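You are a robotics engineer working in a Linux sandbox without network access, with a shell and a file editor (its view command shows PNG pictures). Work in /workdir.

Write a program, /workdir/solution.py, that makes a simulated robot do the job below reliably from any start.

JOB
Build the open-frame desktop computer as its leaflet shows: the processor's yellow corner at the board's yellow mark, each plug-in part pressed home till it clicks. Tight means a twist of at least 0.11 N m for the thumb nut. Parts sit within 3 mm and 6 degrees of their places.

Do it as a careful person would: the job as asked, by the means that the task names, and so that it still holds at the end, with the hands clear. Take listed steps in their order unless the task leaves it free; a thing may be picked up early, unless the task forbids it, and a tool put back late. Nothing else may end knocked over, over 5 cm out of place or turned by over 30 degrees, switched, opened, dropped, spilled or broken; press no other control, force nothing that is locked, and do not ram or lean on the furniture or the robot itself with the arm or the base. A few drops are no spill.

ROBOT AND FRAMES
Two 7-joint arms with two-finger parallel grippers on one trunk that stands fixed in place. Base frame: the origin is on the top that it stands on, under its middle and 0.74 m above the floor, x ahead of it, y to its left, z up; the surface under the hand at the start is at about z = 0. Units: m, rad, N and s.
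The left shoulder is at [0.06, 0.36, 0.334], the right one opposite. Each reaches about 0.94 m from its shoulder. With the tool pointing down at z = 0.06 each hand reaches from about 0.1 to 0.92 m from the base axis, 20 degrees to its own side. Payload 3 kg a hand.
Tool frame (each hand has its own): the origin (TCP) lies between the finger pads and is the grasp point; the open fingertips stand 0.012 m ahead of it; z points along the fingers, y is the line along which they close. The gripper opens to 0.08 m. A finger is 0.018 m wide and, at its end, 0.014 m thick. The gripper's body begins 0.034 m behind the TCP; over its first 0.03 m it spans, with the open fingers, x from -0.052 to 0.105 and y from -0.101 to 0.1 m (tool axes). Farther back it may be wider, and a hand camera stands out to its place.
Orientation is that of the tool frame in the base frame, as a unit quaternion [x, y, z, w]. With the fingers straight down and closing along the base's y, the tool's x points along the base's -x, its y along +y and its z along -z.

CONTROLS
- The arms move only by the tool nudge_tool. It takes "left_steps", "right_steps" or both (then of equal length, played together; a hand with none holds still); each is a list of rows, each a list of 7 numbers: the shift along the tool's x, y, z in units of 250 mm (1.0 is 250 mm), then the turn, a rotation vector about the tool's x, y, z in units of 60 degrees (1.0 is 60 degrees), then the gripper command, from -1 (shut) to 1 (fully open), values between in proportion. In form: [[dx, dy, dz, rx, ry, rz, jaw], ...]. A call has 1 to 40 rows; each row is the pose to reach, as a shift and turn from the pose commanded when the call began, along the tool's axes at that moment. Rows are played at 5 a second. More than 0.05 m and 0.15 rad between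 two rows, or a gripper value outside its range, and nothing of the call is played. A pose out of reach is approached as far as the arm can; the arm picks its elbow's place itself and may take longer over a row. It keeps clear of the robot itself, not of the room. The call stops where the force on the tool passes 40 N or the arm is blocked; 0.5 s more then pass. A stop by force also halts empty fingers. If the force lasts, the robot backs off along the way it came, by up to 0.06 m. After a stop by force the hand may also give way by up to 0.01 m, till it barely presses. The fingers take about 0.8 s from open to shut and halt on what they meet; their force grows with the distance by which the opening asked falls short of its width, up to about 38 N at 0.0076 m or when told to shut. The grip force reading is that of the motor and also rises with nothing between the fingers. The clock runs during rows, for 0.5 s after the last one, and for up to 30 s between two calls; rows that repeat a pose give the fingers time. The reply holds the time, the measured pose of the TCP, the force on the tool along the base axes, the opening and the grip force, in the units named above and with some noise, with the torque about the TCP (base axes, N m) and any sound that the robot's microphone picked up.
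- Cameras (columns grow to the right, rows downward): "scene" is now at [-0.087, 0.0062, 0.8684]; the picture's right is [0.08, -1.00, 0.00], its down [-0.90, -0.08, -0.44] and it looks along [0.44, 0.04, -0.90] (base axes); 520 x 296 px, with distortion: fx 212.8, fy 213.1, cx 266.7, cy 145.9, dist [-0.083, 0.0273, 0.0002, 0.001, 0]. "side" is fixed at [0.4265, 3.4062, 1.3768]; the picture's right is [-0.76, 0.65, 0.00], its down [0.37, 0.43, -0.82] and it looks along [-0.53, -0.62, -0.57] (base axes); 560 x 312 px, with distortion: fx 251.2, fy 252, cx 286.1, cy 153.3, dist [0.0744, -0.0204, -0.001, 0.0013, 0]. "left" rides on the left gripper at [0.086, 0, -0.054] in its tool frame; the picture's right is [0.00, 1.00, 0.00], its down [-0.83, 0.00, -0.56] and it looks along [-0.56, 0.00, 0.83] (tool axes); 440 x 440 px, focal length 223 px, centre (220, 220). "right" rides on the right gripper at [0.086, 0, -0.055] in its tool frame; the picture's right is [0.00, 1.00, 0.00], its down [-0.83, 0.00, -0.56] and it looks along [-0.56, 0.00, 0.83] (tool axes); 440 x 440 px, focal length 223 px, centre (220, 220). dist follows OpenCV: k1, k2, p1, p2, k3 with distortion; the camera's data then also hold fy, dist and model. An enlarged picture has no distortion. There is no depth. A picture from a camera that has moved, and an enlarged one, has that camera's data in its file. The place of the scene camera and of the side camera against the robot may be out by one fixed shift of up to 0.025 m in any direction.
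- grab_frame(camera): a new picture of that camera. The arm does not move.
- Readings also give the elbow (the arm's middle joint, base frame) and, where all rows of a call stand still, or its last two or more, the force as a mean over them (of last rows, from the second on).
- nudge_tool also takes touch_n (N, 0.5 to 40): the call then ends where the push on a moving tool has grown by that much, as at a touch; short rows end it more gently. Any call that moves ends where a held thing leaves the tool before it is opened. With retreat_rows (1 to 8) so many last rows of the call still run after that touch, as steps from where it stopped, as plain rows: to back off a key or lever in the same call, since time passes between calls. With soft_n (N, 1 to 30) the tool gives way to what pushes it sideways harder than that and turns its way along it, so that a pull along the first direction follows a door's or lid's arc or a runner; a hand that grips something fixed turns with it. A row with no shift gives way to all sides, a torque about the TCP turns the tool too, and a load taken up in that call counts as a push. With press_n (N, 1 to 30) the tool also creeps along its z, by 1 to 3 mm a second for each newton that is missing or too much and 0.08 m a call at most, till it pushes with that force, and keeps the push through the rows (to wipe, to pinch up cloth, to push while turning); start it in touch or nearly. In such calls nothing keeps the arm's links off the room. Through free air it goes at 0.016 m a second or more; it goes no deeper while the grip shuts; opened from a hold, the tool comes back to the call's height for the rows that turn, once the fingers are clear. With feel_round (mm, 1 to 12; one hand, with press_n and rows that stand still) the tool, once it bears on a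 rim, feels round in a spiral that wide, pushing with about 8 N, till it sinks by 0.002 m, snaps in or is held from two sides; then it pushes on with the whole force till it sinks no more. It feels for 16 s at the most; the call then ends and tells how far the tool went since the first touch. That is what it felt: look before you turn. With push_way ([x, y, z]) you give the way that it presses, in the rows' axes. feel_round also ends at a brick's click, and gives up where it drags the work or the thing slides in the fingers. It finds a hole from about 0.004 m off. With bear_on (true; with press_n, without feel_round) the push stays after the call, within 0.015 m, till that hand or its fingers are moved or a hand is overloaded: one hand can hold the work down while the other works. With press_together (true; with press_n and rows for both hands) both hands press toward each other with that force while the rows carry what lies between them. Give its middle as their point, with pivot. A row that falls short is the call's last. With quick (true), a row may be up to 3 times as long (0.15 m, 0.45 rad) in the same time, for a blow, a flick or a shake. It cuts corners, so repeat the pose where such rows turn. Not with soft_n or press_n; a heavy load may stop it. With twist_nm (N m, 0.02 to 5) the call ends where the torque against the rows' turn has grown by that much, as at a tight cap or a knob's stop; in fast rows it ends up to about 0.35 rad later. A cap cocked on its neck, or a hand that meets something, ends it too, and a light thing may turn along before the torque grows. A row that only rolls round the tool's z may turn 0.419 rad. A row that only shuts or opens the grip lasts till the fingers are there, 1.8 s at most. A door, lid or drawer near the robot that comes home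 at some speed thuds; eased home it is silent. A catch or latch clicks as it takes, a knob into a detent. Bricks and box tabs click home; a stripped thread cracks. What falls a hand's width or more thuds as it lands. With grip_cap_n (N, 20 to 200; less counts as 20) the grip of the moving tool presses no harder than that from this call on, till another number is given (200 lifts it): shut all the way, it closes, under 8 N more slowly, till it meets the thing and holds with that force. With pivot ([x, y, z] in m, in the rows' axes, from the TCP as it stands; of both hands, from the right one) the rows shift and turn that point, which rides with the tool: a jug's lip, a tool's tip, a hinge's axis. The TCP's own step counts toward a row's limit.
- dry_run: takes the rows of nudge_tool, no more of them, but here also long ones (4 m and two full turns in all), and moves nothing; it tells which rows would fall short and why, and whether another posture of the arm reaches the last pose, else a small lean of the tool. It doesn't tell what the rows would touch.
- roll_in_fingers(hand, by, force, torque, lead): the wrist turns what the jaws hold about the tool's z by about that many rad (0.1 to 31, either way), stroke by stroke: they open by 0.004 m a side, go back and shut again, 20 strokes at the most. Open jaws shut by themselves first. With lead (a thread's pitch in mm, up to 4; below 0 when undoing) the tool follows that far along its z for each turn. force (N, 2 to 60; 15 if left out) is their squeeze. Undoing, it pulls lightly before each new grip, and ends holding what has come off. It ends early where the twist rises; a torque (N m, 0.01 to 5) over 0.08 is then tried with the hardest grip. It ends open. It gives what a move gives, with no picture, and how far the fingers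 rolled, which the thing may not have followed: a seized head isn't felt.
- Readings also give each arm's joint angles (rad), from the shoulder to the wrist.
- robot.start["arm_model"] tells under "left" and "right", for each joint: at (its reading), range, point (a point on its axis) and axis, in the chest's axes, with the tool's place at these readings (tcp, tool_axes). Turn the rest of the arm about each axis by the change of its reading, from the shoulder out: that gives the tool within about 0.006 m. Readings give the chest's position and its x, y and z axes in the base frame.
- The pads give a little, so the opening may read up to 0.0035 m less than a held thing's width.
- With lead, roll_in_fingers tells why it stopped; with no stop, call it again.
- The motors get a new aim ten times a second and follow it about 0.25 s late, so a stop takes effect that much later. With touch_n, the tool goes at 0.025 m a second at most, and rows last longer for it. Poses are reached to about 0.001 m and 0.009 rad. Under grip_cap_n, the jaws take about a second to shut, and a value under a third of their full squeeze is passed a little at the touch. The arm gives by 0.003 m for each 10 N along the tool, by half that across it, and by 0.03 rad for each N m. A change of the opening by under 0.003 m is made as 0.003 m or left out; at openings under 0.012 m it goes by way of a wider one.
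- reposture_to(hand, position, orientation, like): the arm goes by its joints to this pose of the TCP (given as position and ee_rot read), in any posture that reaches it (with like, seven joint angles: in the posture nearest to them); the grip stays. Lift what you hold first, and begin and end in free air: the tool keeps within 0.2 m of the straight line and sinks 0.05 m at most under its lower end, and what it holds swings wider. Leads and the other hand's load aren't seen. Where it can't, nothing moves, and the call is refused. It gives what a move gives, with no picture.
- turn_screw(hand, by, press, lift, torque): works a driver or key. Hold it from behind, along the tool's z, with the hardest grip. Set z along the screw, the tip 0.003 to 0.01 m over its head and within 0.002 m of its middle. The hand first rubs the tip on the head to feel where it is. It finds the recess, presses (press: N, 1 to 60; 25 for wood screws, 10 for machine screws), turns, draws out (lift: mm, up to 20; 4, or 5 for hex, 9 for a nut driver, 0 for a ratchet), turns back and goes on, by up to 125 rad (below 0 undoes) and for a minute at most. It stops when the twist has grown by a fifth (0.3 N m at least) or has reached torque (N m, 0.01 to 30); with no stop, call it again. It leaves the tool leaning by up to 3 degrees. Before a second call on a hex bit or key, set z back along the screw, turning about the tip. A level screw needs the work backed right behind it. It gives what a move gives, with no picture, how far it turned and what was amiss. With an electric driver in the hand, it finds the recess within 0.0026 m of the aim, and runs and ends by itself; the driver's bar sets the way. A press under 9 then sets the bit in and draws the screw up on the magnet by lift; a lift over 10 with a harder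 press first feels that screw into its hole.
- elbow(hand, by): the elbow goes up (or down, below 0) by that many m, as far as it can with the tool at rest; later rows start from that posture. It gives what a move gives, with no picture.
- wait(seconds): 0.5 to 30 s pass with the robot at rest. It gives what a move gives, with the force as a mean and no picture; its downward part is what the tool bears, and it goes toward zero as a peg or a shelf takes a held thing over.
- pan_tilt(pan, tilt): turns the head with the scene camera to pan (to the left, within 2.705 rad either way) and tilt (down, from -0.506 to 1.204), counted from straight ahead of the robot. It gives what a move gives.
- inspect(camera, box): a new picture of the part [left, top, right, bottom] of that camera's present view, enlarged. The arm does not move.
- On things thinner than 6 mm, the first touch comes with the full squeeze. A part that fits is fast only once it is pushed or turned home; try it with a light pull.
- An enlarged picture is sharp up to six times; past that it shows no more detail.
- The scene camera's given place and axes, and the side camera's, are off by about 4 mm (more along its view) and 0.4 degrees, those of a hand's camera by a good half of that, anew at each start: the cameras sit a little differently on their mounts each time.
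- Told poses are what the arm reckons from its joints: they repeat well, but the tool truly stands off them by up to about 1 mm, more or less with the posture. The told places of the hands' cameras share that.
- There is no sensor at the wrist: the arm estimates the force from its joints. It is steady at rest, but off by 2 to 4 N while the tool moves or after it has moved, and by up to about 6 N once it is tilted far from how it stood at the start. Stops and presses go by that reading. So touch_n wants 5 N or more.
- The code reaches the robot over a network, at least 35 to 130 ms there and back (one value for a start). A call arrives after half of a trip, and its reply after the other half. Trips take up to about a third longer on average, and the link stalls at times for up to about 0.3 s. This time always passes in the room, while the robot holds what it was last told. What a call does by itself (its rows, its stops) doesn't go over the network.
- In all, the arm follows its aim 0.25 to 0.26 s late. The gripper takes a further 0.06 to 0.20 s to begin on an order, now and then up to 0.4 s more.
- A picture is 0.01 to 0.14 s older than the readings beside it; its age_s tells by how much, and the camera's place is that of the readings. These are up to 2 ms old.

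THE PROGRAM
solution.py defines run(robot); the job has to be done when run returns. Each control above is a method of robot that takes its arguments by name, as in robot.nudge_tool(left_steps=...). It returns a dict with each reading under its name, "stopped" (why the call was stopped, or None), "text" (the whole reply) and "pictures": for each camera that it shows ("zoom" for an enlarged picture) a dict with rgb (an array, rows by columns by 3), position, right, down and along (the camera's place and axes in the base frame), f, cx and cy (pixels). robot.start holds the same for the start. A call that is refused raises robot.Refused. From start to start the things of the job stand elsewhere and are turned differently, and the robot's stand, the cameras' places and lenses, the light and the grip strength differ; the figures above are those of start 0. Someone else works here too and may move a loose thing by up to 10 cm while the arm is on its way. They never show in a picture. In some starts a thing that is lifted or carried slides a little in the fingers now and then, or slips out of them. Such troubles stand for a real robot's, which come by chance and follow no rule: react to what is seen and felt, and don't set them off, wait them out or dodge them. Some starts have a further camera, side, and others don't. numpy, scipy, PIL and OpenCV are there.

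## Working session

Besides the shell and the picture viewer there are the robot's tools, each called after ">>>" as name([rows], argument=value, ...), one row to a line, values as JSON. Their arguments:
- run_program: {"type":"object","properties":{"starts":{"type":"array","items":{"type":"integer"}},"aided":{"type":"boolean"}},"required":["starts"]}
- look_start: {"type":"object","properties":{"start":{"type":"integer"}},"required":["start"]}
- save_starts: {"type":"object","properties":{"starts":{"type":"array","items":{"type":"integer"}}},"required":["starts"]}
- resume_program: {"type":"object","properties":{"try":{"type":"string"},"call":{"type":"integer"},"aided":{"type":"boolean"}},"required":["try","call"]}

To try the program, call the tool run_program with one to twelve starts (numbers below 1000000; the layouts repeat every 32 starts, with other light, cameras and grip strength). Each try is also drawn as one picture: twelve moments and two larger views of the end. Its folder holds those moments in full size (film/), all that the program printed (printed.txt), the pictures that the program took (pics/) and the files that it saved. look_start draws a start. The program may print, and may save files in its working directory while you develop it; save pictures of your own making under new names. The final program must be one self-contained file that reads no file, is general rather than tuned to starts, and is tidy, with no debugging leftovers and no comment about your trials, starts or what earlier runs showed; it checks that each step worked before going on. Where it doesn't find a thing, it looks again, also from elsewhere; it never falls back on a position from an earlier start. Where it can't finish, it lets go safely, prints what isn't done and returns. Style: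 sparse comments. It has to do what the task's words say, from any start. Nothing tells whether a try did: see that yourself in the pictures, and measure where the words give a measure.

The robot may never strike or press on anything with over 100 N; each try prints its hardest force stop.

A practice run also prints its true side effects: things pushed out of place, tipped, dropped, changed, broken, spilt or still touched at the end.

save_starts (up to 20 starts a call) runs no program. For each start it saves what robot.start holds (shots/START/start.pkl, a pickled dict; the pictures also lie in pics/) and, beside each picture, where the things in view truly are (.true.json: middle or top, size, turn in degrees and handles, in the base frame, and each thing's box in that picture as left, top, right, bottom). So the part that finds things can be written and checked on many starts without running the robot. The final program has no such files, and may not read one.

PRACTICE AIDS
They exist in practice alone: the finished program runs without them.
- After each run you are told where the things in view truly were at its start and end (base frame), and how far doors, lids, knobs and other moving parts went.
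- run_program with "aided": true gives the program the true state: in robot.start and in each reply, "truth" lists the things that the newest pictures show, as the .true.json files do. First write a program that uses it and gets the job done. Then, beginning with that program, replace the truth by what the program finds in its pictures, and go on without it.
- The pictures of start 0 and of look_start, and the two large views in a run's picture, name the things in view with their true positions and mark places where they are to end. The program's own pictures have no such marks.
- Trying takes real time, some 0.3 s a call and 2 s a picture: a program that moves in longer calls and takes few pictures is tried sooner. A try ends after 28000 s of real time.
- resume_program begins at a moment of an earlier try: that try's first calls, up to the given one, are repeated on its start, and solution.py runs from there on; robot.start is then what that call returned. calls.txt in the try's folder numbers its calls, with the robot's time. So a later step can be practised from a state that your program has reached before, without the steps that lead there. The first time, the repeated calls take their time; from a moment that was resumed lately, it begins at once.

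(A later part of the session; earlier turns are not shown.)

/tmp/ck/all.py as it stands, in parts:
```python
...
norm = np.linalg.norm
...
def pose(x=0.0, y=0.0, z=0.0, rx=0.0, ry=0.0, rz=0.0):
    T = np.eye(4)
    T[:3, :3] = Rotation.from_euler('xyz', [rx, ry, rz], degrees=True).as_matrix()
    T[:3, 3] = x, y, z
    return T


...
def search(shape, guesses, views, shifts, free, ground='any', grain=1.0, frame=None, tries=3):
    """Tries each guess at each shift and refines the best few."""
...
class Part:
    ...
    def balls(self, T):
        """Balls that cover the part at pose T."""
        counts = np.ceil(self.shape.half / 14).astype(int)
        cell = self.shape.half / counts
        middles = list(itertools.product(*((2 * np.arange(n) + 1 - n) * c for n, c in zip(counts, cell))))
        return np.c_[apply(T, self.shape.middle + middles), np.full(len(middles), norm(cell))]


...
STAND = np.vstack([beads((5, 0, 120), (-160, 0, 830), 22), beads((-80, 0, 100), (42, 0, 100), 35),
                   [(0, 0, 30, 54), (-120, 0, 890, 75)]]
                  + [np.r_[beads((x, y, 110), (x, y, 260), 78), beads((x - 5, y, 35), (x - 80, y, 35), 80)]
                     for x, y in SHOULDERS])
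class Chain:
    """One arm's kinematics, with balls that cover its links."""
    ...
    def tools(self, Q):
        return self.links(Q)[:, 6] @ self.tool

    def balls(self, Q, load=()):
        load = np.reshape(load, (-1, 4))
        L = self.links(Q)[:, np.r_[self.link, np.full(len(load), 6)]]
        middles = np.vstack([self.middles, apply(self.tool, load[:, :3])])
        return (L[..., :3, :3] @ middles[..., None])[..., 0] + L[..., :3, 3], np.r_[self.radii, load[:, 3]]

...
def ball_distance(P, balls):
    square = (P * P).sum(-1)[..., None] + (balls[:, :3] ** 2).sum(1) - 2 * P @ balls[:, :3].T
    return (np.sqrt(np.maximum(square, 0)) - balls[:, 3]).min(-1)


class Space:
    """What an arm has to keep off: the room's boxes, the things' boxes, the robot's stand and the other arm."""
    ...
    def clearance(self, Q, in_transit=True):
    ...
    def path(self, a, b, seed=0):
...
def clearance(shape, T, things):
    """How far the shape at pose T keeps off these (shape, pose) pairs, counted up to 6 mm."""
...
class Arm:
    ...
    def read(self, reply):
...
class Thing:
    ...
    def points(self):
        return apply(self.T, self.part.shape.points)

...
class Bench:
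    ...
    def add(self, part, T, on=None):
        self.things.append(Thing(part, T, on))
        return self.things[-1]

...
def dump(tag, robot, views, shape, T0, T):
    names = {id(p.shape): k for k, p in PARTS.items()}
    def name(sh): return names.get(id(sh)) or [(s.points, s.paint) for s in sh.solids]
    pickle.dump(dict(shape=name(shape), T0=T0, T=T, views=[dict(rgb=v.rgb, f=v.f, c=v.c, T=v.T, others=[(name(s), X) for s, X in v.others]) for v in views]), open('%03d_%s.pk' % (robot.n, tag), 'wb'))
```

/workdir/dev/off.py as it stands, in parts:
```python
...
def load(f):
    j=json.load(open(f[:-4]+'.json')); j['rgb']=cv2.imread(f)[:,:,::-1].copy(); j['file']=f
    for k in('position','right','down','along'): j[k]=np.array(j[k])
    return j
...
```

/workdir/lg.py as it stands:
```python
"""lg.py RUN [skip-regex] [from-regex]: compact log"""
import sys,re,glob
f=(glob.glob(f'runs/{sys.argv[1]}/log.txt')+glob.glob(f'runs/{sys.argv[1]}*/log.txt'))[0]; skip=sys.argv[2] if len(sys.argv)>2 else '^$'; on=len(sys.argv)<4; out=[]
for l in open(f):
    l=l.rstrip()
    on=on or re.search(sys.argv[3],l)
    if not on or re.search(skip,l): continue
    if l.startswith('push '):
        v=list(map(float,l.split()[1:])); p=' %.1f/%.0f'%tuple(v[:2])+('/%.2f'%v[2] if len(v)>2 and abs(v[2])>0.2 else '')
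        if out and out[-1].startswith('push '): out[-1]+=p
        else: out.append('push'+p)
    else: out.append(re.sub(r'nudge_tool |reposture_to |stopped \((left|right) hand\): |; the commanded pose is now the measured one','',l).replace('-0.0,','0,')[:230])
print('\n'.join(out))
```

```bash
cd /workdir && python3 lg.py 036_start3 'push|^  File|^    [a-z~^]|^      |Traceback|nut seen|REFUSED|^strokes|^arc|twist_nm|^stud|^room|^rise|^found|TOUCH|^calib|^over|^survey|^base 0.[4-9]|^regard \w+( \w+)? 0.[5-9]|^locate \w+( \w+)? 0.[5-9]|^leads|^width' | cut -c1-175 | head -120
```

```text
== checkpoint survey call 52 t 54.7 real 115
pinches 3.3,6.5,5.8,4.4,4.0
plan spacer 5.4 left grip 6.5,2.3,18.7,179.6,34.3,18.8 depth 13.38 open 21.0 176.1,398.2,18.7,179.6,34.3,18.8 None
pinches 3.9,3.7,5.6,9.1,5.0
plan spacer 7.33 left grip 12.2,2.6,16.6,-179.7,29.6,12.0 depth 12.26 open 21.01 181.9,398.5,16.6,-179.7,29.6,12.0 None
pinches 4.8,7.7,3.9,8.8,3.4,6.5,3.3
plan spacer 8.65 right grip 12.6,19.9,17.2,-179.6,28.5,-10.7 depth 13.78 open 64.99 182.3,415.8,17.2,-179.6,28.5,-10.7 None
PUT DOWN spacer
LOST spacer 459.4,359.5,0.2,0.4,0.0,-60.0
FOUND spacer 1.11 460.0,361.6,0.2,2.9,0.6,-60.0 459.7,361.3,7.2
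plan spacer 3.53 left grip 0.0,0.0,15.0,180.0,0.0,180.0 depth 11 open 28.0 259.6,399.9,15.0,180.0,0.0,130.0 None
go failed left 259.6,399.9,154.0,180.0,0.0,130.0 False
plan spacer 4.72 left grip 0.0,0.0,15.0,180.0,0.0,180.0 depth 11 open 28.0 259.6,399.9,15.0,180.0,0.0,-50.0 None
#120 {} z 118.0 F 0.3,1.1,0.0 Mz 0.02 w 11.0 left hand out of reach, approached as far as the arm can: row 2 (row 2: the arm would meet the robot's body; short by 0.013 m and 
go failed left 277.4,126.0,97.0,-180.0,0.0,-176.7 False
lowered 0 0 0.1,0.2,24.5 2.1
lowered 1.3 0 -1.6,0,24.1 2.0
lowered -1.3 0 1.6,-0.4,-1.6 -0.4
== checkpoint 19 call 152 t 258.7 real 1067
plan spacer 2.82 left grip 0.0,0.0,15.0,180.0,0.0,180.0 depth 11 open 28.0 459.4,361.0,15.2,179.9,2.9,-140.0 None
lowered 0 0 0.0,0.1,0.5 0.9
== checkpoint 18 call 189 t 307.4 real 1095
plan spacer 2.88 left grip 0.0,0.0,15.0,180.0,0.0,180.0 depth 11 open 28.0 364.1,396.8,15.0,-180.0,0.0,-90.0 None
lowered 0 0 -0.1,0.4,0.4 -2.3
== checkpoint 17 call 227 t 357.7 real 1123
plan spacer 2.69 left grip 0.0,0.0,15.0,180.0,0.0,180.0 depth 11 open 28.0 443.2,435.1,15.0,-180.0,0.0,-170.0 None
locate spacer 0.05 0.51 449.4,444.2,0.1,0,0.0,10.0 moved 6.2,9.1,0.1,0,0.0,0.0
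LOST spacer 443.2,435.1,0.0,0.0,0.0,10.0
FOUND spacer 1.17 449.4,345.1,14.1,180.0,0,57.4 449.4,345.1,7.1
plan spacer 2.73 left grip 0.0,0.0,15.0,180.0,0.0,180.0 depth 11 open 28.0 449.4,345.1,15.1,180.0,0.0,177.4 None
lowered 0 0 0.6,0.5,0.0 -1.4
== checkpoint 16 call 316 t 490.9 real 1201
plan main board 2.11 right grip -72.7,2.4,20.0,180.0,0.0,-90.0 depth 22 open 40.7 304.2,348.3,43.0,180.0,0.0,178.3 None
lowered 0 0 0,-0.1,2.3 0.3
== checkpoint 15 call 353 t 544.8 real 1234
plan thumb nut 7.51 left grip 0.0,0.0,14.0,180.0,0.0,180.0 depth 8 open 32.0 58.1,117.7,14.0,-180.0,0.0,-150.0 None
#386 {} z 71.7 F -0.9,1.5,-0.8 Mz 0.08 w 14.9 left hand out of reach, approached as far as the arm can: row 2 (row 2: the arm would meet the robot's body; short by 0.003 m and
#393 {} z 71.8 F -1.2,1.2,-0.7 Mz 0.08 w 14.9 left hand out of reach, approached as far as the arm can: row 1 (row 1: the arm would meet the robot's body; short by 0.005 m and
#394 {'touch_n': 10} z 71.8 F -1.2,1.1,-0.5 Mz 0.09 w 14.9 left hand out of reach, approached as far as the arm can: row 1 (row 1: the arm would meet the robot's body; short b
#395 {'touch_n': 7} z 71.8 F -1.2,1.2,-0.5 Mz 0.07 w 14.9 left hand out of reach, approached as far as the arm can: row 2 (row 2: the arm would meet the robot's body; short by
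lowered 0 0 -0.5,0.6,27.9 0.0
#396 {} z 71.8 F -1.4,1.2,-0.6 Mz 0.09 w 14.9 left hand out of reach, approached as far as the arm can: row 1 (row 1: the arm would meet the robot's body; short by 0.004 m and
#397 {'touch_n': 10} z 71.8 F -1.3,1.2,-0.5 Mz 0.09 w 14.9 left hand out of reach, approached as far as the arm can: row 1 (row 1: the arm would meet the robot's body; short b
#398 {'touch_n': 7} z 71.8 F -1.1,1.1,-0.6 Mz 0.08 w 14.9 left hand out of reach, approached as far as the arm can: row 2 (row 2: the arm would meet the robot's body; short by
lowered 1.3 0 -0.5,0.6,27.9 -0.1
#399 {} z 71.8 F -1.2,1.3,-0.3 Mz 0.09 w 14.9 left hand out of reach, approached as far as the arm can: row 1 (row 1: the arm would meet the robot's body; short by 0.004 m and
#400 {'touch_n': 10} z 71.8 F -1.0,1.1,-0.6 Mz 0.1 w 14.9 left hand out of reach, approached as far as the arm can: row 1 (row 1: the arm would meet the robot's body; short by
#401 {'touch_n': 7} z 71.8 F -1.3,1.2,-0.5 Mz 0.07 w 14.9 left hand out of reach, approached as far as the arm can: row 2 (row 2: the arm would meet the robot's body; short by
lowered -1.3 0 -0.5,0.6,27.9 0.1
#402 {} z 71.8 F -0.9,1.4,-0.5 Mz 0.09 w 14.9 left hand out of reach, approached as far as the arm can: row 1 (row 1: the arm would meet the robot's body; short by 0.004 m and
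#403 {'touch_n': 10} z 71.8 F -1.1,1.3,-0.6 Mz 0.09 w 14.9 left hand out of reach, approached as far as the arm can: row 1 (row 1: the arm would meet the robot's body; short b
#404 {'touch_n': 7} z 71.8 F -1.3,1.0,-0.5 Mz 0.08 w 14.9 left hand out of reach, approached as far as the arm can: row 2 (row 2: the arm would meet the robot's body; short by
lowered 0 1.2 -0.5,0.6,27.9 0.1
#405 {} z 71.8 F -1.3,1.2,-0.5 Mz 0.08 w 14.9 left hand out of reach, approached as far as the arm can: row 1 (row 1: the arm would meet the robot's body; short by 0.004 m and
#406 {'touch_n': 10} z 71.8 F -1.2,1.3,-0.4 Mz 0.08 w 14.9 left hand out of reach, approached as far as the arm can: row 1 (row 1: the arm would meet the robot's body; short b
#407 {'touch_n': 7} z 71.8 F -1.4,1.2,-0.6 Mz 0.06 w 14.9 left hand out of reach, approached as far as the arm can: row 2 (row 2: the arm would meet the robot's body; short by
lowered 0 -1.2 -0.6,0.7,27.9 -0.2
#408 {} z 71.8 F -1.2,1.1,-0.5 Mz 0.07 w 14.9 left hand out of reach, approached as far as the arm can: row 1 (row 1: the arm would meet the robot's body; short by 0.004 m and
#409 {'touch_n': 10} z 71.8 F -1.3,1.3,-0.5 Mz 0.09 w 14.9 left hand out of reach, approached as far as the arm can: row 1 (row 1: the arm would meet the robot's body; short b
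#410 {'touch_n': 7} z 71.8 F -1.1,1.1,-0.5 Mz 0.07 w 14.9 left hand out of reach, approached as far as the arm can: row 2 (row 2: the arm would meet the robot's body; short by
lowered 2.6 0 -0.6,0.7,27.9 0.0
#411 {} z 71.8 F -1.0,1.2,-0.3 Mz 0.1 w 14.9 left hand out of reach, approached as far as the arm can: row 1 (row 1: the arm would meet the robot's body; short by 0.004 m and 
#412 {'touch_n': 10} z 71.8 F -1.1,1.1,-0.6 Mz 0.08 w 14.9 left hand out of reach, approached as far as the arm can: row 1 (row 1: the arm would meet the robot's body; short b
#413 {'touch_n': 7} z 71.8 F -1.1,1.1,-0.4 Mz 0.06 w 14.9 left hand out of reach, approached as far as the arm can: row 2 (row 2: the arm would meet the robot's body; short by
lowered -2.6 0 -0.5,0.6,27.9 0.2
#414 {} z 71.8 F -1.3,1.1,-0.6 Mz 0.09 w 14.9 left hand out of reach, approached as far as the arm can: row 1 (row 1: the arm would meet the robot's body; short by 0.004 m and
side look 1.59 456.8,252.7,219.8,180.0,8.0,28.6
  base 0.63 0.9,0.1,-0.9
  part 0.7 -1.0,0.0,-0.7,4.1
#447 {} z 98.5 F -4.2,1.1,1.2 Mz 0.04 w 14.9 left hand out of reach, approached as far as the arm can: row 2 (row 2: joint 1 at its end (1 is at the shoulder); short by 0.017 
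side look 1.59 457.5,252.6,219.2,180.0,8.0,28.6
  base 0.64 -0.4,0.2,0.3
  part 0.62 -0.8,0.0,0.7,-3.9
#466 {} z 107.2 F -0.8,1.5,-0.2 Mz 0.09 w 14.9 left hand out of reach, approached as far as the arm can: row 2 (row 2: joint 1 at its end (1 is at the shoulder); short by 0.01
side look 1.59 458.8,250.9,219.2,180.0,8.0,28.2
  base 0.63 -0.4,-0.3,0.3
  part 0.64 -0.9,0.0,-0.4,3.9
PUT DOWN thumb nut
LOST thumb nut 320.3,420.3,0.5,0.2,3.9,-6.9
FOUND thumb nut 1.13 319.6,421.5,2.2,1.9,1.7,-7.3 319.7,421.3,7.2
pinches 12.5,12.3,12.9
plan thumb nut 13.18 right grip 24.9,-19.7,15.4,179.5,30.9,-109.9 depth 11.78 open 80.0 72.8,231.0,15.4,179.5,30.9,-109.9 None
PUT DOWN thumb nut
LOST thumb nut 440.2,440.2,-0.8,0.1,-0.2,-0.0
FOUND thumb nut 1.41 440.2,441.6,-0.1,0.0,0.0,-30.2 440.2,441.6,4.9
plan thumb nut 7.04 left grip 0.0,0.0,12.3,180.0,0.0,180.0 depth 9.7 open 32.0 319.9,421.0,14.4,-179.9,-2.5,122.7 None
#547 {} z 167.4 F -2.1,1.2,0.6 Mz 0.13 w 50.0 left hand out of reach, approached as far as the arm can: row 2 (row 2: the arm would meet the robot's body; short by 0.019 m and
plan thumb nut 7.55 left grip 0.0,0.0,14.0,180.0,0.0,180.0 depth 8 open 32.0 319.8,420.4,14.2,178.9,-2.2,152.7 None
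#575 {} z 73.8 F -2.6,0.7,-0.5 Mz 0.13 w 14.1 left hand out of reach, approached as far as the arm can: row 2 (row 2: the arm would meet the robot's body; short by 0.006 m and
#582 {} z 73.8 F -2.4,0.8,-0.5 Mz 0.12 w 14.1 left hand out of reach, approached as far as the arm can: row 1 (row 1: the arm would meet the robot's body; short by 0.007 m and
#583 {'touch_n': 10} z 73.8 F -2.3,0.8,-0.6 Mz 0.14 w 14.1 left hand out of reach, approached as far as the arm can: row 1 (row 1: the arm would meet the robot's body; short b
#584 {'touch_n': 7} z 73.8 F -2.5,0.5,-0.6 Mz 0.15 w 14.1 left hand out of reach, approached as far as the arm can: row 2 (row 2: the arm would meet the robot's body; short by
lowered 0 0 0.6,-0.7,30.3 0.0
#585 {} z 73.8 F -2.5,0.9,-0.5 Mz 0.13 w 14.1 left hand out of reach, approached as far as the arm can: row 1 (row 1: the arm would meet the robot's body; short by 0.003 m and
#586 {'touch_n': 10} z 73.8 F -2.4,0.7,-0.5 Mz 0.14 w 14.1 left hand out of reach, approached as far as the arm can: row 1 (row 1: the arm would meet the robot's body; short b
#587 {'touch_n': 7} z 73.8 F -2.1,0.7,-0.4 Mz 0.13 w 14.1 left hand out of reach, approached as far as the arm can: row 2 (row 2: the arm would meet the robot's body; short by
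lowered 1.3 0 0.6,-0.7,30.3 0.1
#588 {} z 73.8 F -2.5,1.0,-0.1 Mz 0.14 w 14.1 left hand out of reach, approached as far as the arm can: row 1 (row 1: the arm would meet the robot's body; short by 0.003 m and
#589 {'touch_n': 10} z 73.8 F -2.4,0.7,-0.3 Mz 0.13 w 14.1 left hand out of reach, approached as far as the arm can: row 1 (row 1: the arm would meet the robot's body; short b
#590 {'touch_n': 7} z 73.8 F -2.4,0.8,-0.4 Mz 0.13 w 14.1 left hand out of reach, approached as far as the arm can: row 2 (row 2: the arm would meet the robot's body; short by
lowered -1.3 0 0.6,-0.7,30.3 -0.1
#591 {} z 73.8 F -2.3,0.8,-0.4 Mz 0.11 w 14.1 left hand out of reach, approached as far as the arm can: row 1 (row 1: the arm would meet the robot's body; short by 0.003 m and
#592 {'touch_n': 10} z 73.8 F -2.3,0.7,-0.4 Mz 0.14 w 14.1 left hand out of reach, approached as far as the arm can: row 1 (row 1: the arm would meet the robot's body; short b
#593 {'touch_n': 7} z 73.8 F -2.2,0.6,-0.3 Mz 0.13 w 14.1 left hand out of reach, approached as far as the arm can: row 2 (row 2: the arm would meet the robot's body; short by
lowered 0 1.2 0.6,-0.7,30.3 0.1
#594 {} z 73.8 F -2.3,0.6,-0.2 Mz 0.14 w 14.1 left hand out of reach, approached as far as the arm can: row 1 (row 1: the arm would meet the robot's body; short by 0.003 m and
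#595 {'touch_n': 10} z 73.8 F -2.5,0.6,-0.3 Mz 0.12 w 14.1 left hand out of reach, approached as far as the arm can: row 1 (row 1: the arm would meet the robot's body; short b
#596 {'touch_n': 7} z 73.8 F -2.5,0.8,-0.3 Mz 0.11 w 14.1 left hand out of reach, approached as far as the arm can: row 2 (row 2: the arm would meet the robot's body; short by
lowered 0 -1.2 0.6,-0.7,30.3 0.0
#597 {} z 73.8 F -2.4,0.8,-0.3 Mz 0.11 w 14.1 left hand out of reach, approached as far as the arm can: row 1 (row 1: the arm would meet the robot's body; short by 0.003 m and
#598 {'touch_n': 10} z 73.8 F -2.4,0.6,-0.4 Mz 0.12 w 14.1 left hand out of reach, approached as far as the arm can: row 1 (row 1: the arm would meet the robot's body; short b
#599 {'touch_n': 7} z 73.8 F -2.3,0.6,-0.3 Mz 0.13 w 14.1 left hand out of reach, approached as far as the arm can: row 2 (row 2: the arm would meet the robot's body; short by
lowered 2.6 0 0.6,-0.7,30.3 0.1
#600 {} z 73.8 F -2.4,0.7,-0.5 Mz 0.14 w 14.1 left hand out of reach, approached as far as the arm can: row 1 (row 1: the arm would meet the robot's body; short by 0.003 m and
#601 {'touch_n': 10} z 73.8 F -2.1,0.8,-0.4 Mz 0.11 w 14.1 left hand out of reach, approached as far as the arm can: row 1 (row 1: the arm would meet the robot's body; short b
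#602 {'touch_n': 7} z 73.8 F -2.4,0.9,-0.6 Mz 0.14 w 14.1 left hand out of reach, approached as far as the arm can: row 2 (row 2: the arm would meet the robot's body; short by
lowered -2.6 0 0.6,-0.7,30.3 -0.2
#603 {} z 73.8 F -2.2,0.6,-0.5 Mz 0.13 w 14.1 left hand out of reach, approached as far as the arm can: row 1 (row 1: the arm would meet the robot's body; short by 0.003 m and
#614 {} z 106.9 F -1.2,1.5,-2.3 Mz 0.09 w 14.1 left hand out of reach, approached as far as the arm can: row 2 (row 2: joint 1 at its end (1 is at the shoulder); short by 0.01
side look 1.59 458.5,251.6,219.1,180.0,8.0,28.3
```

```bash
cd /workdir && cat > t36.py <<'E'
import sys; sys.path.insert(0,'dev')
from off import *
import pickle,re,ast
st=pickle.load(open('shots/0/start.pkl','rb'))
ch={s:Chain(st['arm_model'][s],pose(*(1000*np.array(st['chest position'])))) for s in ('left','right')}
np.set_printoptions(precision=2,suppress=True,linewidth=200)
print(ch['left'].limits.T, ch['left'].points.round())
B=[];OK=[]
for f in sorted(glob.glob('runs/0[23]*/full.txt')):
    for blk in re.split(r'\n(?=#\d+ )',open(f).read()):
        m=re.match(r"#(\d+) (\w+) \{'(left|right)_steps",blk) or re.match(r"#(\d+) (\w+) \{'hand': '(left|right)",blk)
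        if not m: continue
        q=re.search(m[3]+r'_joint angles: (.*)',blk)
        if not q: continue
        q=np.array(ast.literal_eval(q[1]))
        (B if "meet the robot's body" in blk else OK).append((f[5:16],m[1],m[3],q))
pickle.dump((B,OK),open('v/body.pk','wb'))
seen=set()
for r in B:
    k=(r[0],tuple((r[3]/2).round(1)))
    if k in seen: continue
    seen.add(k); c=ch[r[2]]; P,rad=c.balls(r[3]); P=P[0]
    own=ball_distance(P[7:],STAND)-rad[7:]
    d=norm(P[10:,None]-P[None,:5],axis=-1)-rad[10:,None]-rad[:5]
    i,j=np.unravel_index(d.argmin(),d.shape)
    print(r[0],r[1],r[2][0],r[3],c.tools(r[3])[0,:3,3].round(),'stand %.0f #%d'%(own.min(),own.argmin()+7),'self %.0f'%d.min(),i+10,j,'clr %.0f'%Space(c,[(pose(5000),np.ones(3))],[],()).clearance(r[3],False)[0])
E
python3 t36.py
```

```text
[[-2.86 -1.73 -2.86  0.1  -2.86 -0.58 -3.65]
 [ 2.86  1.73  2.86  3.04  2.86  3.12  2.08]] [[ 60. 360. 334.]
 [ 60. 360. 334.]
 [  6. 350. 645.]
 [ 86. 364. 660.]
 [420. 425. 462.]
 [420. 425. 462.]
 [507. 441. 355.]]
030_start2/ 118 r [ 0.89  0.7   0.48  1.85 -0.07  0.65 -1.47] [180. 277.  89.] stand 25 #25 self 262 11 4 clr 33
030_start2/ 129 l [-0.38  0.46  1.15  2.87  2.39 -0.4   1.33] [170. 264.  62.] stand 27 #25 self 56 13 0 clr 28
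030_start2/ 140 l [ 1.29  0.33 -0.7   2.83 -2.51 -0.39 -0.56] [153. 246.  62.] stand 26 #25 self 80 16 1 clr 32
033_start1/ 788 l [-1.49  0.1   1.92  2.85  2.87 -0.34 -2.11] [241. 301. 109.] stand 25 #23 self 30 16 0 clr 2
033_start1/ 796 l [-1.16  0.29  1.75  2.93  2.3  -0.39 -2.8 ] [245. 303.  99.] stand 35 #23 self 30 16 0 clr 2
033_start1/ 1619 r [-0.91  1.04  2.14  3.04 -0.99  1.11  0.05] [ 92. -95. 193.] stand 66 #25 self 14 13 1 clr -14
033_start2/ 200 l [ 1.61  0.36 -1.87  2.92 -2.31 -0.47  1.22] [257. 356. 114.] stand 36 #19 self 34 16 1 clr 6
033_start2/ 203 l [ 1.9   0.39 -2.13  2.88 -2.5  -0.57  1.45] [258. 358. 149.] stand 40 #19 self 36 17 1 clr 8
035_start39 484 l [-0.82  0.97  2.12  3.03 -0.97  1.04  0.12] [ 64.  91. 184.] stand 41 #25 self 16 12 0 clr -12
036_start1/ 749 l [-1.48  0.1   1.9   2.84  2.86 -0.34 -2.11] [242. 302. 109.] stand 25 #23 self 31 16 0 clr 3
036_start1/ 771 l [-0.94  0.21  1.5   2.89  2.52 -0.34 -3.03] [228. 300.  91.] stand 22 #23 self 29 16 0 clr 1
036_start12 397 l [ 2.63  0.35 -1.83  2.92 -2.29 -0.45 -2.11] [154. 187. 110.] stand 27 #22 self 34 16 1 clr 6
036_start12 2359 r [ 2.08  0.27  0.12  2.89 -0.33  0.83  0.05] [  -9. -226.   28.] stand 2 #29 self 113 13 1 clr 30
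036_start3/ 120 l [ 1.48  0.22 -1.87  2.85 -2.6  -0.42 -1.77] [258. 399. 118.] stand 30 #22 self 40 17 1 clr 12
036_start3/ 386 l [-0.89  0.07  1.7   3.04 -0.56  0.14  0.72] [217. 122.  72.] stand 55 #14 self 19 12 0 clr -9
036_start3/ 547 l [-2.57  0.85  2.12  3.03 -0.98  0.95 -0.53] [324. 415. 168.] stand 76 #14 self 15 12 0 clr -13
036_start3/ 575 l [ 2.2  -0.09 -1.4   3.03 -0.58  0.15  0.74] [218. 121.  74.] stand 56 #14 self 20 12 1 clr -8
036_start6/ 661 r [ 1.45  0.62 -0.    2.06  0.01  0.46 -0.48] [132. 220.  28.] stand 17 #25 self 253 10 4 clr 13
036_start6/ 671 r [ 1.44  0.58  0.01  2.08  0.    0.48 -1.17] [133. 218.  43.] stand 20 #19 self 252 10 4 clr 15
```

```bash
cd /workdir && for s in 3 10 12 6 1 14; do echo "== $s"; grep -nE "force on the tool passed|blocked|too high|overload|backed" runs/036_start$s/log.txt | cut -c1-200 | awk 'NR<=6'; done; grep -h "stopped in" runs/036*/log.txt | sed 's/.*hand): //' | cut -c1-60 | sort | uniq -c | sort -rn | head
```

```text
== 3
333:#627 nudge_tool {'touch_n': 10} z 69.8 F -2.0,2.9,3.7 Mz 0.04 w 14.1 stopped in row 2 (left hand): the force on the tool passed its limit at 44 N (the readings are from after the stop); the comman
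336:#629 nudge_tool {} z 69.4 F -1.4,2.7,5.6 Mz 0.0 w 14.1 stopped in row 4 (left hand): the force on the tool passed its limit at 46 N (the readings are from after the stop); the commanded pose is no
340:#632 nudge_tool {} z 69.7 F -2.2,0.4,4.7 Mz 0.11 w 14.1 stopped in row 4 (left hand): the force on the tool passed its limit at 46 N (the readings are from after the stop); the commanded pose is n
344:#635 nudge_tool {} z 69.8 F -0.3,0.7,5.2 Mz 0.13 w 14.1 stopped in row 4 (left hand): the force on the tool passed its limit at 51 N (the readings are from after the stop); the commanded pose is n
348:#638 nudge_tool {} z 69.9 F -1.0,3.5,5.0 Mz -0.05 w 14.1 stopped in row 4 (left hand): the force on the tool passed its limit at 52 N (the readings are from after the stop); the commanded pose is 
352:#641 nudge_tool {} z 69.8 F -0.7,2.9,3.9 Mz 0.04 w 14.1 stopped in row 4 (left hand): the force on the tool passed its limit at 50 N (the readings are from after the stop); the commanded pose is n
== 10
725:#1972 nudge_tool {} z 400.5 F -3.6,2.9,0.7 Mz 0.38 w 60.3 stopped in row 7 (left hand): the force on the tool passed its limit at 44 N (the readings are from after the stop) (hand on the other arm
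731:#1986 nudge_tool {} z 450.4 F -2.2,7.6,7.9 Mz 0.21 w 60.3 stopped in row 4 (left hand): the force on the tool passed its limit at 57 N (the readings are from after the stop) (hand on the other arm
735:#2000 nudge_tool {} z 471.1 F -0.1,3.4,1.4 Mz 0.41 w 60.3 stopped in row 5 (left hand): the force on the tool passed its limit at 52 N (the readings are from after the stop) (hand on the other arm
== 12
228:#636 nudge_tool {} z 45.1 F 1.2,-2.6,-2.2 Mz 0.37 w 14.9 stopped in row 1 (left hand): the force on the tool passed its limit at 40 N (the readings are from after the stop); the commanded pose is 
239:#676 nudge_tool {} z 45.1 F 2.1,1.8,0.8 Mz 0.06 w 13.8 stopped in row 1 (left hand): the force on the tool passed its limit at 40 N (the readings are from after the stop); the commanded pose is no
275:#816 nudge_tool {} z 44.6 F 0.6,0.3,1.1 Mz 0.2 w 14.6 stopped in row 1 (left hand): the force on the tool passed its limit at 40 N (the readings are from after the stop); the commanded pose is now
279:#828 nudge_tool {} z 44.9 F 1.9,-1.1,-0.2 Mz 0.18 w 14.6 stopped in row 1 (left hand): the force on the tool passed its limit at 40 N (the readings are from after the stop); the commanded pose is 
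281:#832 nudge_tool {} z 44.9 F 1.3,0.2,0.2 Mz 0.37 w 14.6 stopped in row 1 (left hand): the force on the tool passed its limit at 40 N (the readings are from after the stop); the commanded pose is no
289:#860 nudge_tool {} z 44.9 F 1.4,-2.4,-0.7 Mz 0.38 w 14.6 stopped in row 1 (left hand): the force on the tool passed its limit at 40 N (the readings are from after the stop); the commanded pose is 
== 6
== 1
== 14
    204 TOUCH (on line)
    105 the torque grew by the amount asked; the commanded pose is n
     12 the force on the tool passed its limit at 40 N (the readings
      4 the force on the tool passed its limit at 51 N (the readings
      4 the force on the tool passed its limit at 50 N (the readings
      4 the force on the tool passed its limit at 48 N (the readings
      4 the force on the tool passed its limit at 44 N (the readings
      2 the held thing left the tool; the commanded pose is now the 
      2 the force on the tool passed its limit at 52 N (the readings
      2 the force on the tool passed its limit at 49 N (the readings
```

```bash
cd /workdir && sed -n 326,337p runs/036_start3/log.txt | cut -c1-260; echo; sed -n 712,740p runs/036_start10/log.txt | grep -v option | cut -c1-260; echo; sed -n 218,232p runs/036_start12/log.txt | cut -c1-220
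```

```text
base 0.59 0.1,0.0,-0.6 297.4,50.9,29.0,-86.5
stud 0.77 0.1,0.2
regard thumb nut 0.69 0.1,-0.2,-0.0,-0.0 0.69 0.1,-0.2,0.0,-0.0 
side look 1.59 458.5,251.6,219.1,180.0,8.0,28.3
  base 0.65 -0.8,-0.5,0.0
  part 0.63 -1.4,-0.0,0.4,1.3
rise 0.0 depth 8.0
#627 nudge_tool {'touch_n': 10} z 69.8 F -2.0,2.9,3.7 Mz 0.04 w 14.1 stopped in row 2 (left hand): the force on the tool passed its limit at 44 N (the readings are from after the stop); the commanded pose is now the measured one
#628 nudge_tool {'touch_n': 7} z 69.6 F -2.0,3.1,3.2 Mz 0.08 w 14.1 stopped in row 2 (left hand): TOUCH (on line)
lowered 0 0 5.4,1.3,26.6 -0.5
#629 nudge_tool {} z 69.4 F -1.4,2.7,5.6 Mz 0.0 w 14.1 stopped in row 4 (left hand): the force on the tool passed its limit at 46 N (the readings are from after the stop); the commanded pose is now the measured one
#630 nudge_tool {'touch_n': 10} z 69.6 F -1.9,2.6,3.5 Mz 0.02 w 14.1 stopped in row 2 (left hand): TOUCH (on line)

FOUND power module 1.37 404.1,-55.2,4.3,-130.2,88.6,143.4 405.4,-75.2,4.0
plan power module 7.86 right grip 10.0,0.0,18.1,0.0,-90.0,0.0 depth 6.5 open 66.0 405.4,-73.4,14.1,179.0,0.9,-86.4 0.0,0.0,44.0,180.0,0.0,180.0
locate power module 0.6 0.24 405.0,-54.5,5.5,129.5,-88.7,-35.8 moved 1.0,0.7,1.2,-0.0,-0.0,0.1
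locate power module 0.41 0.21 404.7,-54.5,4.5,139.0,-88.8,-45.2 moved -0.3,-0.1,-1.1,0.1,-0.3,0.0
room 2.24
width 49.2 for 50.0 N 29.3 -0.2,-0.2,0.0
regard power module 0.34 -0.4,-0.1,-0.2,-0.1 0.35 -0.0,-0.1,-0.5,-0.2 
regard power module 0.34 -0.4,-0.1,-0.2,-0.1 0.59 -9.0,0.1,10.9,36.2 SLID
meetings 0.8,0.8,0.9,1.0,1.0,1.0,1.0,1.1,1.3,1.3,1.4,1.6,1.7,1.9,2.0,2.1,2.1,2.3,2.4,2.5,2.5,2.5,2.5,2.5,2.6,3.1,3.4,3.6,3.8,4.2
regard power module 0.65 0.1,0.1,0.0,-0.0 0.63 0.0,0.1,0.1,0.0 
locate power module 0.66 0.64 399.9,-9.3,328.5,-12.5,-49.9,-32.3 moved 9.3,2.6,1.4,0.4,2.0,-2.5
#1971 reposture_to REFUSED it found no way there; nothing moved
#1972 nudge_tool {} z 400.5 F -3.6,2.9,0.7 Mz 0.38 w 60.3 stopped in row 7 (left hand): the force on the tool passed its limit at 44 N (the readings are from after the stop) (hand on the other arm); the commanded pose is now the measured one
#1973 reposture_to REFUSED it found no way there; nothing moved
#1974 nudge_tool {} z 456.5 F -1.3,4.4,0.8 Mz 0.04 w 60.3 left hand out of reach, approached as far as the arm can: row 3 (row 3: the arm would meet the other arm; short by 0.004 m and 0.0 rad)
regard power module 0.31 0.4,-0.1,0.2,-0.0 0.44 -1.4,-0.2,7.9,0.0 SLID
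locate power module 0.71 0.5 386.9,-18.9,317.7,-1.6,-38.7,-70.9 moved 2.6,-7.7,1.5,1.4,3.9,-4.2
#1985 reposture_to REFUSED it found no way there; nothing moved
#1986 nudge_tool {} z 450.4 F -2.2,7.6,7.9 Mz 0.21 w 60.3 stopped in row 4 (left hand): the force on the tool passed its limit at 57 N (the readings are from after the stop) (hand on the other arm); the commanded pose is now the measured one
regard power module 0.38 -0.9,0.4,-0.3,0.0 0.33 0.6,-0.0,-1.4,0.0 
locate power module 0.52 0.19 440.5,2.8,318.1,-0.8,-12.4,-146.4 moved 4.6,5.7,-1.5,0.2,-0.7,0.7
#1999 reposture_to REFUSED it found no way there; nothing moved
#2000 nudge_tool {} z 471.1 F -0.1,3.4,1.4 Mz 0.41 w 60.3 stopped in row 5 (left hand): the force on the tool passed its limit at 52 N (the readings are from after the stop) (hand on the other arm); the commanded pose is now the measured one
PUT DOWN power module
LOST power module 474.9,265.8,-7.4,-6.5,-48.5,29.5

#597 nudge_tool {'twist_nm': 0.2611} z 45.6 F 1.0,-2.0,-0.2 Mz 0.19 w 13.8 
#601 nudge_tool {'twist_nm': 0.2611} z 45.4 F 1.2,0.1,-0.2 Mz 0.19 w 14.0 
#605 nudge_tool {'twist_nm': 0.2611} z 45.4 F -0.7,2.5,5.5 Mz 0.1 w 14.6 
#609 nudge_tool {'twist_nm': 0.2611} z 45.5 F 2.2,1.9,1.9 Mz 0.25 w 14.6 
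#613 nudge_tool {'twist_nm': 0.2611} z 45.1 F 0.8,3.1,2.4 Mz 0.07 w 13.8 
#617 nudge_tool {'twist_nm': 0.2611} z 45.2 F 1.5,0.6,2.1 Mz 0.14 w 14.0 
#621 nudge_tool {'twist_nm': 0.2611} z 45.1 F 0.3,3.3,6.3 Mz 0.32 w 14.6 
#625 nudge_tool {'twist_nm': 0.2611} z 45.1 F -0.2,5.2,8.4 Mz 0.09 w 14.6 
#629 nudge_tool {'twist_nm': 0.2611} z 45.4 F 0.9,0.4,-0.1 Mz -0.15 w 13.8 
#633 nudge_tool {'twist_nm': 0.2611} z 45.1 F 1.5,5.6,2.7 Mz 0.16 w 14.3 
#636 nudge_tool {} z 45.1 F 1.2,-2.6,-2.2 Mz 0.37 w 14.9 stopped in row 1 (left hand): the force on the tool passed its limit at 40 N (the readings are from after the stop); the commanded pose is now the measured one
#637 nudge_tool {'twist_nm': 0.2611} z 45.1 F 3.1,3.0,1.0 Mz 0.15 w 14.9 
#641 nudge_tool {'twist_nm': 0.2611} z 45.4 F 0.1,2.3,-0.5 Mz 0.19 w 14.3 
#645 nudge_tool {'twist_nm': 0.2611} z 45.2 F 0.3,3.8,8.6 Mz 0.37 w 13.8 
#649 nudge_tool {'twist_nm': 0.2611} z 45.3 F 1.8,5.6,-0.1 Mz 0.13 w 14.0 
```

```bash
cd /workdir && grep "nut end" runs/036*/log.txt | sed 's#runs/036_##; s#/log.txt:nut end##' | cut -c1-110; grep -c UPSIDE runs/036*/log.txt | grep -v :0; for s in 10 12 14; do echo "== $s"; python3 lg.py 036_start$s | grep -E "^(LOST|FOUND|PUT|MAKE|MISSED|== check|go failed|sits|pressed)|left the tool" | sed 's/== checkpoint \([0-9a-z]*\).*/[\1]/; s/^\(LOST\|FOUND\|go failed\) \([a-z ]*\).*/\1 \2/; s/.*left the tool.*/SLIP/' | tr '\n' ' '; echo; done
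```

```text
start1 .......X........................X.XX 4.78 3.96 N 34.6 t 950.5
start1 ......X.X......XXX 4.84 4.52 N 35.1 t 1270.1
start1 .....XXX 3.86 4.31 N 34.5 t 1575.5
start1 ...XXX 4.22 3.92 N 35.2 t 1800.2
start10 .............X.........................XXX 4.98 4.13 N 29.7 t 947.6
start10 .............................X............X............................................X.XX 3.53 4.38 
start10 ....XXX 4.17 4.16 N 30.0 t 2284.6
start10 ...X..XX 4.06 4.44 N 29.9 t 2541.3
start12 ..........................X.X.....X.X.............................XX.............X........X......... 3
start12 ..............................X.........X..X.....XXX 3.98 4.04 N 37.3 t 2661.0
start12 .........X.X..XX 3.56 4.19 N 37.2 t 3044.2
start12 X.....XXX 4.04 4.87 N 37.2 t 3315.2
start13 ....................................XXX 5.73 4.49 N 39.0 t 874.2
start13 ......X..XX 4.38 3.79 N 38.9 t 1158.1
start13 .........XXX 4.17 3.98 N 39.0 t 1440.0
start13 ......XXX 4.6 4.35 N 38.6 t 1683.5
start14 ..........X........................X........XXX 5.03 4.19 N 34.3 t 999.4
start14 ..X....XXX 4.0 4.25 N 33.9 t 1271.7
start14 ......XX..X 4.62 4.26 N 34.0 t 1555.3
start14 ...X.XX 4.36 4.6 N 34.4 t 1800.5
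start3 ..........X.X...........XXX 4.37 3.76 N 39.9 t 1654.1
start3 .............XXX 4.45 4.34 N 40.2 t 1988.5
start3 .........XX..X 4.42 4.54 N 40.1 t 2303.6
start3 ......XXX 4.28 3.79 N 39.4 t 2565.4
start6 ................................X.XX 4.5 4.04 N 44.0 t 865.1
start6 ......XXX 4.07 3.51 N 44.2 t 1154.2
start6 .........XXX 4.46 3.75 N 43.6 t 1547.5
start6 .........XXX 4.65 4.73 N 44.0 t 1822.8
== 10
[survey] [19] [18] [17] [16] [15] [14] SLIP LOST thumb nut  FOUND thumb nut  [13] [12] [11] sits -1.5,0.6,2.9,0.0,0.1,0.1 pressed 1.43 1 [10] sits 0.1,0.3,0.5,0.1,0.0,0.1 [9] [8] [7] [6] [5] pressed -0.23 1 [4] sits 0.1,-0.2,1.3,0.0,0.0,0.1 pressed -2.29 1 [3] [2] SLIP LOST power module  FOUND power module  PUT DOWN power module LOST power module  FOUND power module  pressed 8.23 0 pressed 8.63 0 PUT DOWN power module LOST power module  FOUND power module  [1] [0] 
== 12
[survey] PUT DOWN spacer LOST spacer  FOUND spacer  [19] [18] MAKE ROOM main board PUT DOWN main board LOST main board  FOUND main board  [17] [16] [15] go failed left  [14] [13] [12] [11] sits -1.4,0.3,1.2,0.0,0.2,-0.1 pressed -0.82 1 [10] sits -0.2,0.2,-0.5,-0.1,0.1,0.1 [9] go failed right  go failed right  go failed right  PUT DOWN boot stick go failed right  go failed right  go failed right  go failed right  go failed right  go failed right  go failed right  go failed right  go failed right  go failed right  go failed right  go failed right  go failed right  go failed right  go failed right  go failed right  go failed right  go failed right  go failed right  go failed right  go failed right  go failed right  go failed right  LOST boot stick  FOUND boot stick  [8] [7] [6] [5] pressed -0.75 1 [4] sits -0.2,1.7,-1.8,-0.1,0,-0.3 PUT DOWN memory module LOST memory module  FOUND memory module  sits 0.2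,-0.5,1.1,0.2,0.0,0.2 pressed -1.25 1 [3] MISSED -0.3,0.2,-17.1,0.0,0.1,0.1 PUT DOWN power button LOST power button  FOUND power button  [2] [1] go failed right  [0] 
== 14
[survey] [19] [18] [17] [16] [15] [14] [13] [12] [11] sits -0.7,-0.4,1.9,0.0,0.1,-0.0 pressed -2.39 1 [10] sits 0.0,0.2,-0.5,0,0.2,0.2 [9] [8] [7] [6] [5] [4] sits 0.9,0.2,0.9,-0.1,0,-0.2 pressed -1.06 1 [3] [2] [1] LOST graphics card  FOUND graphics card  [0] 
```

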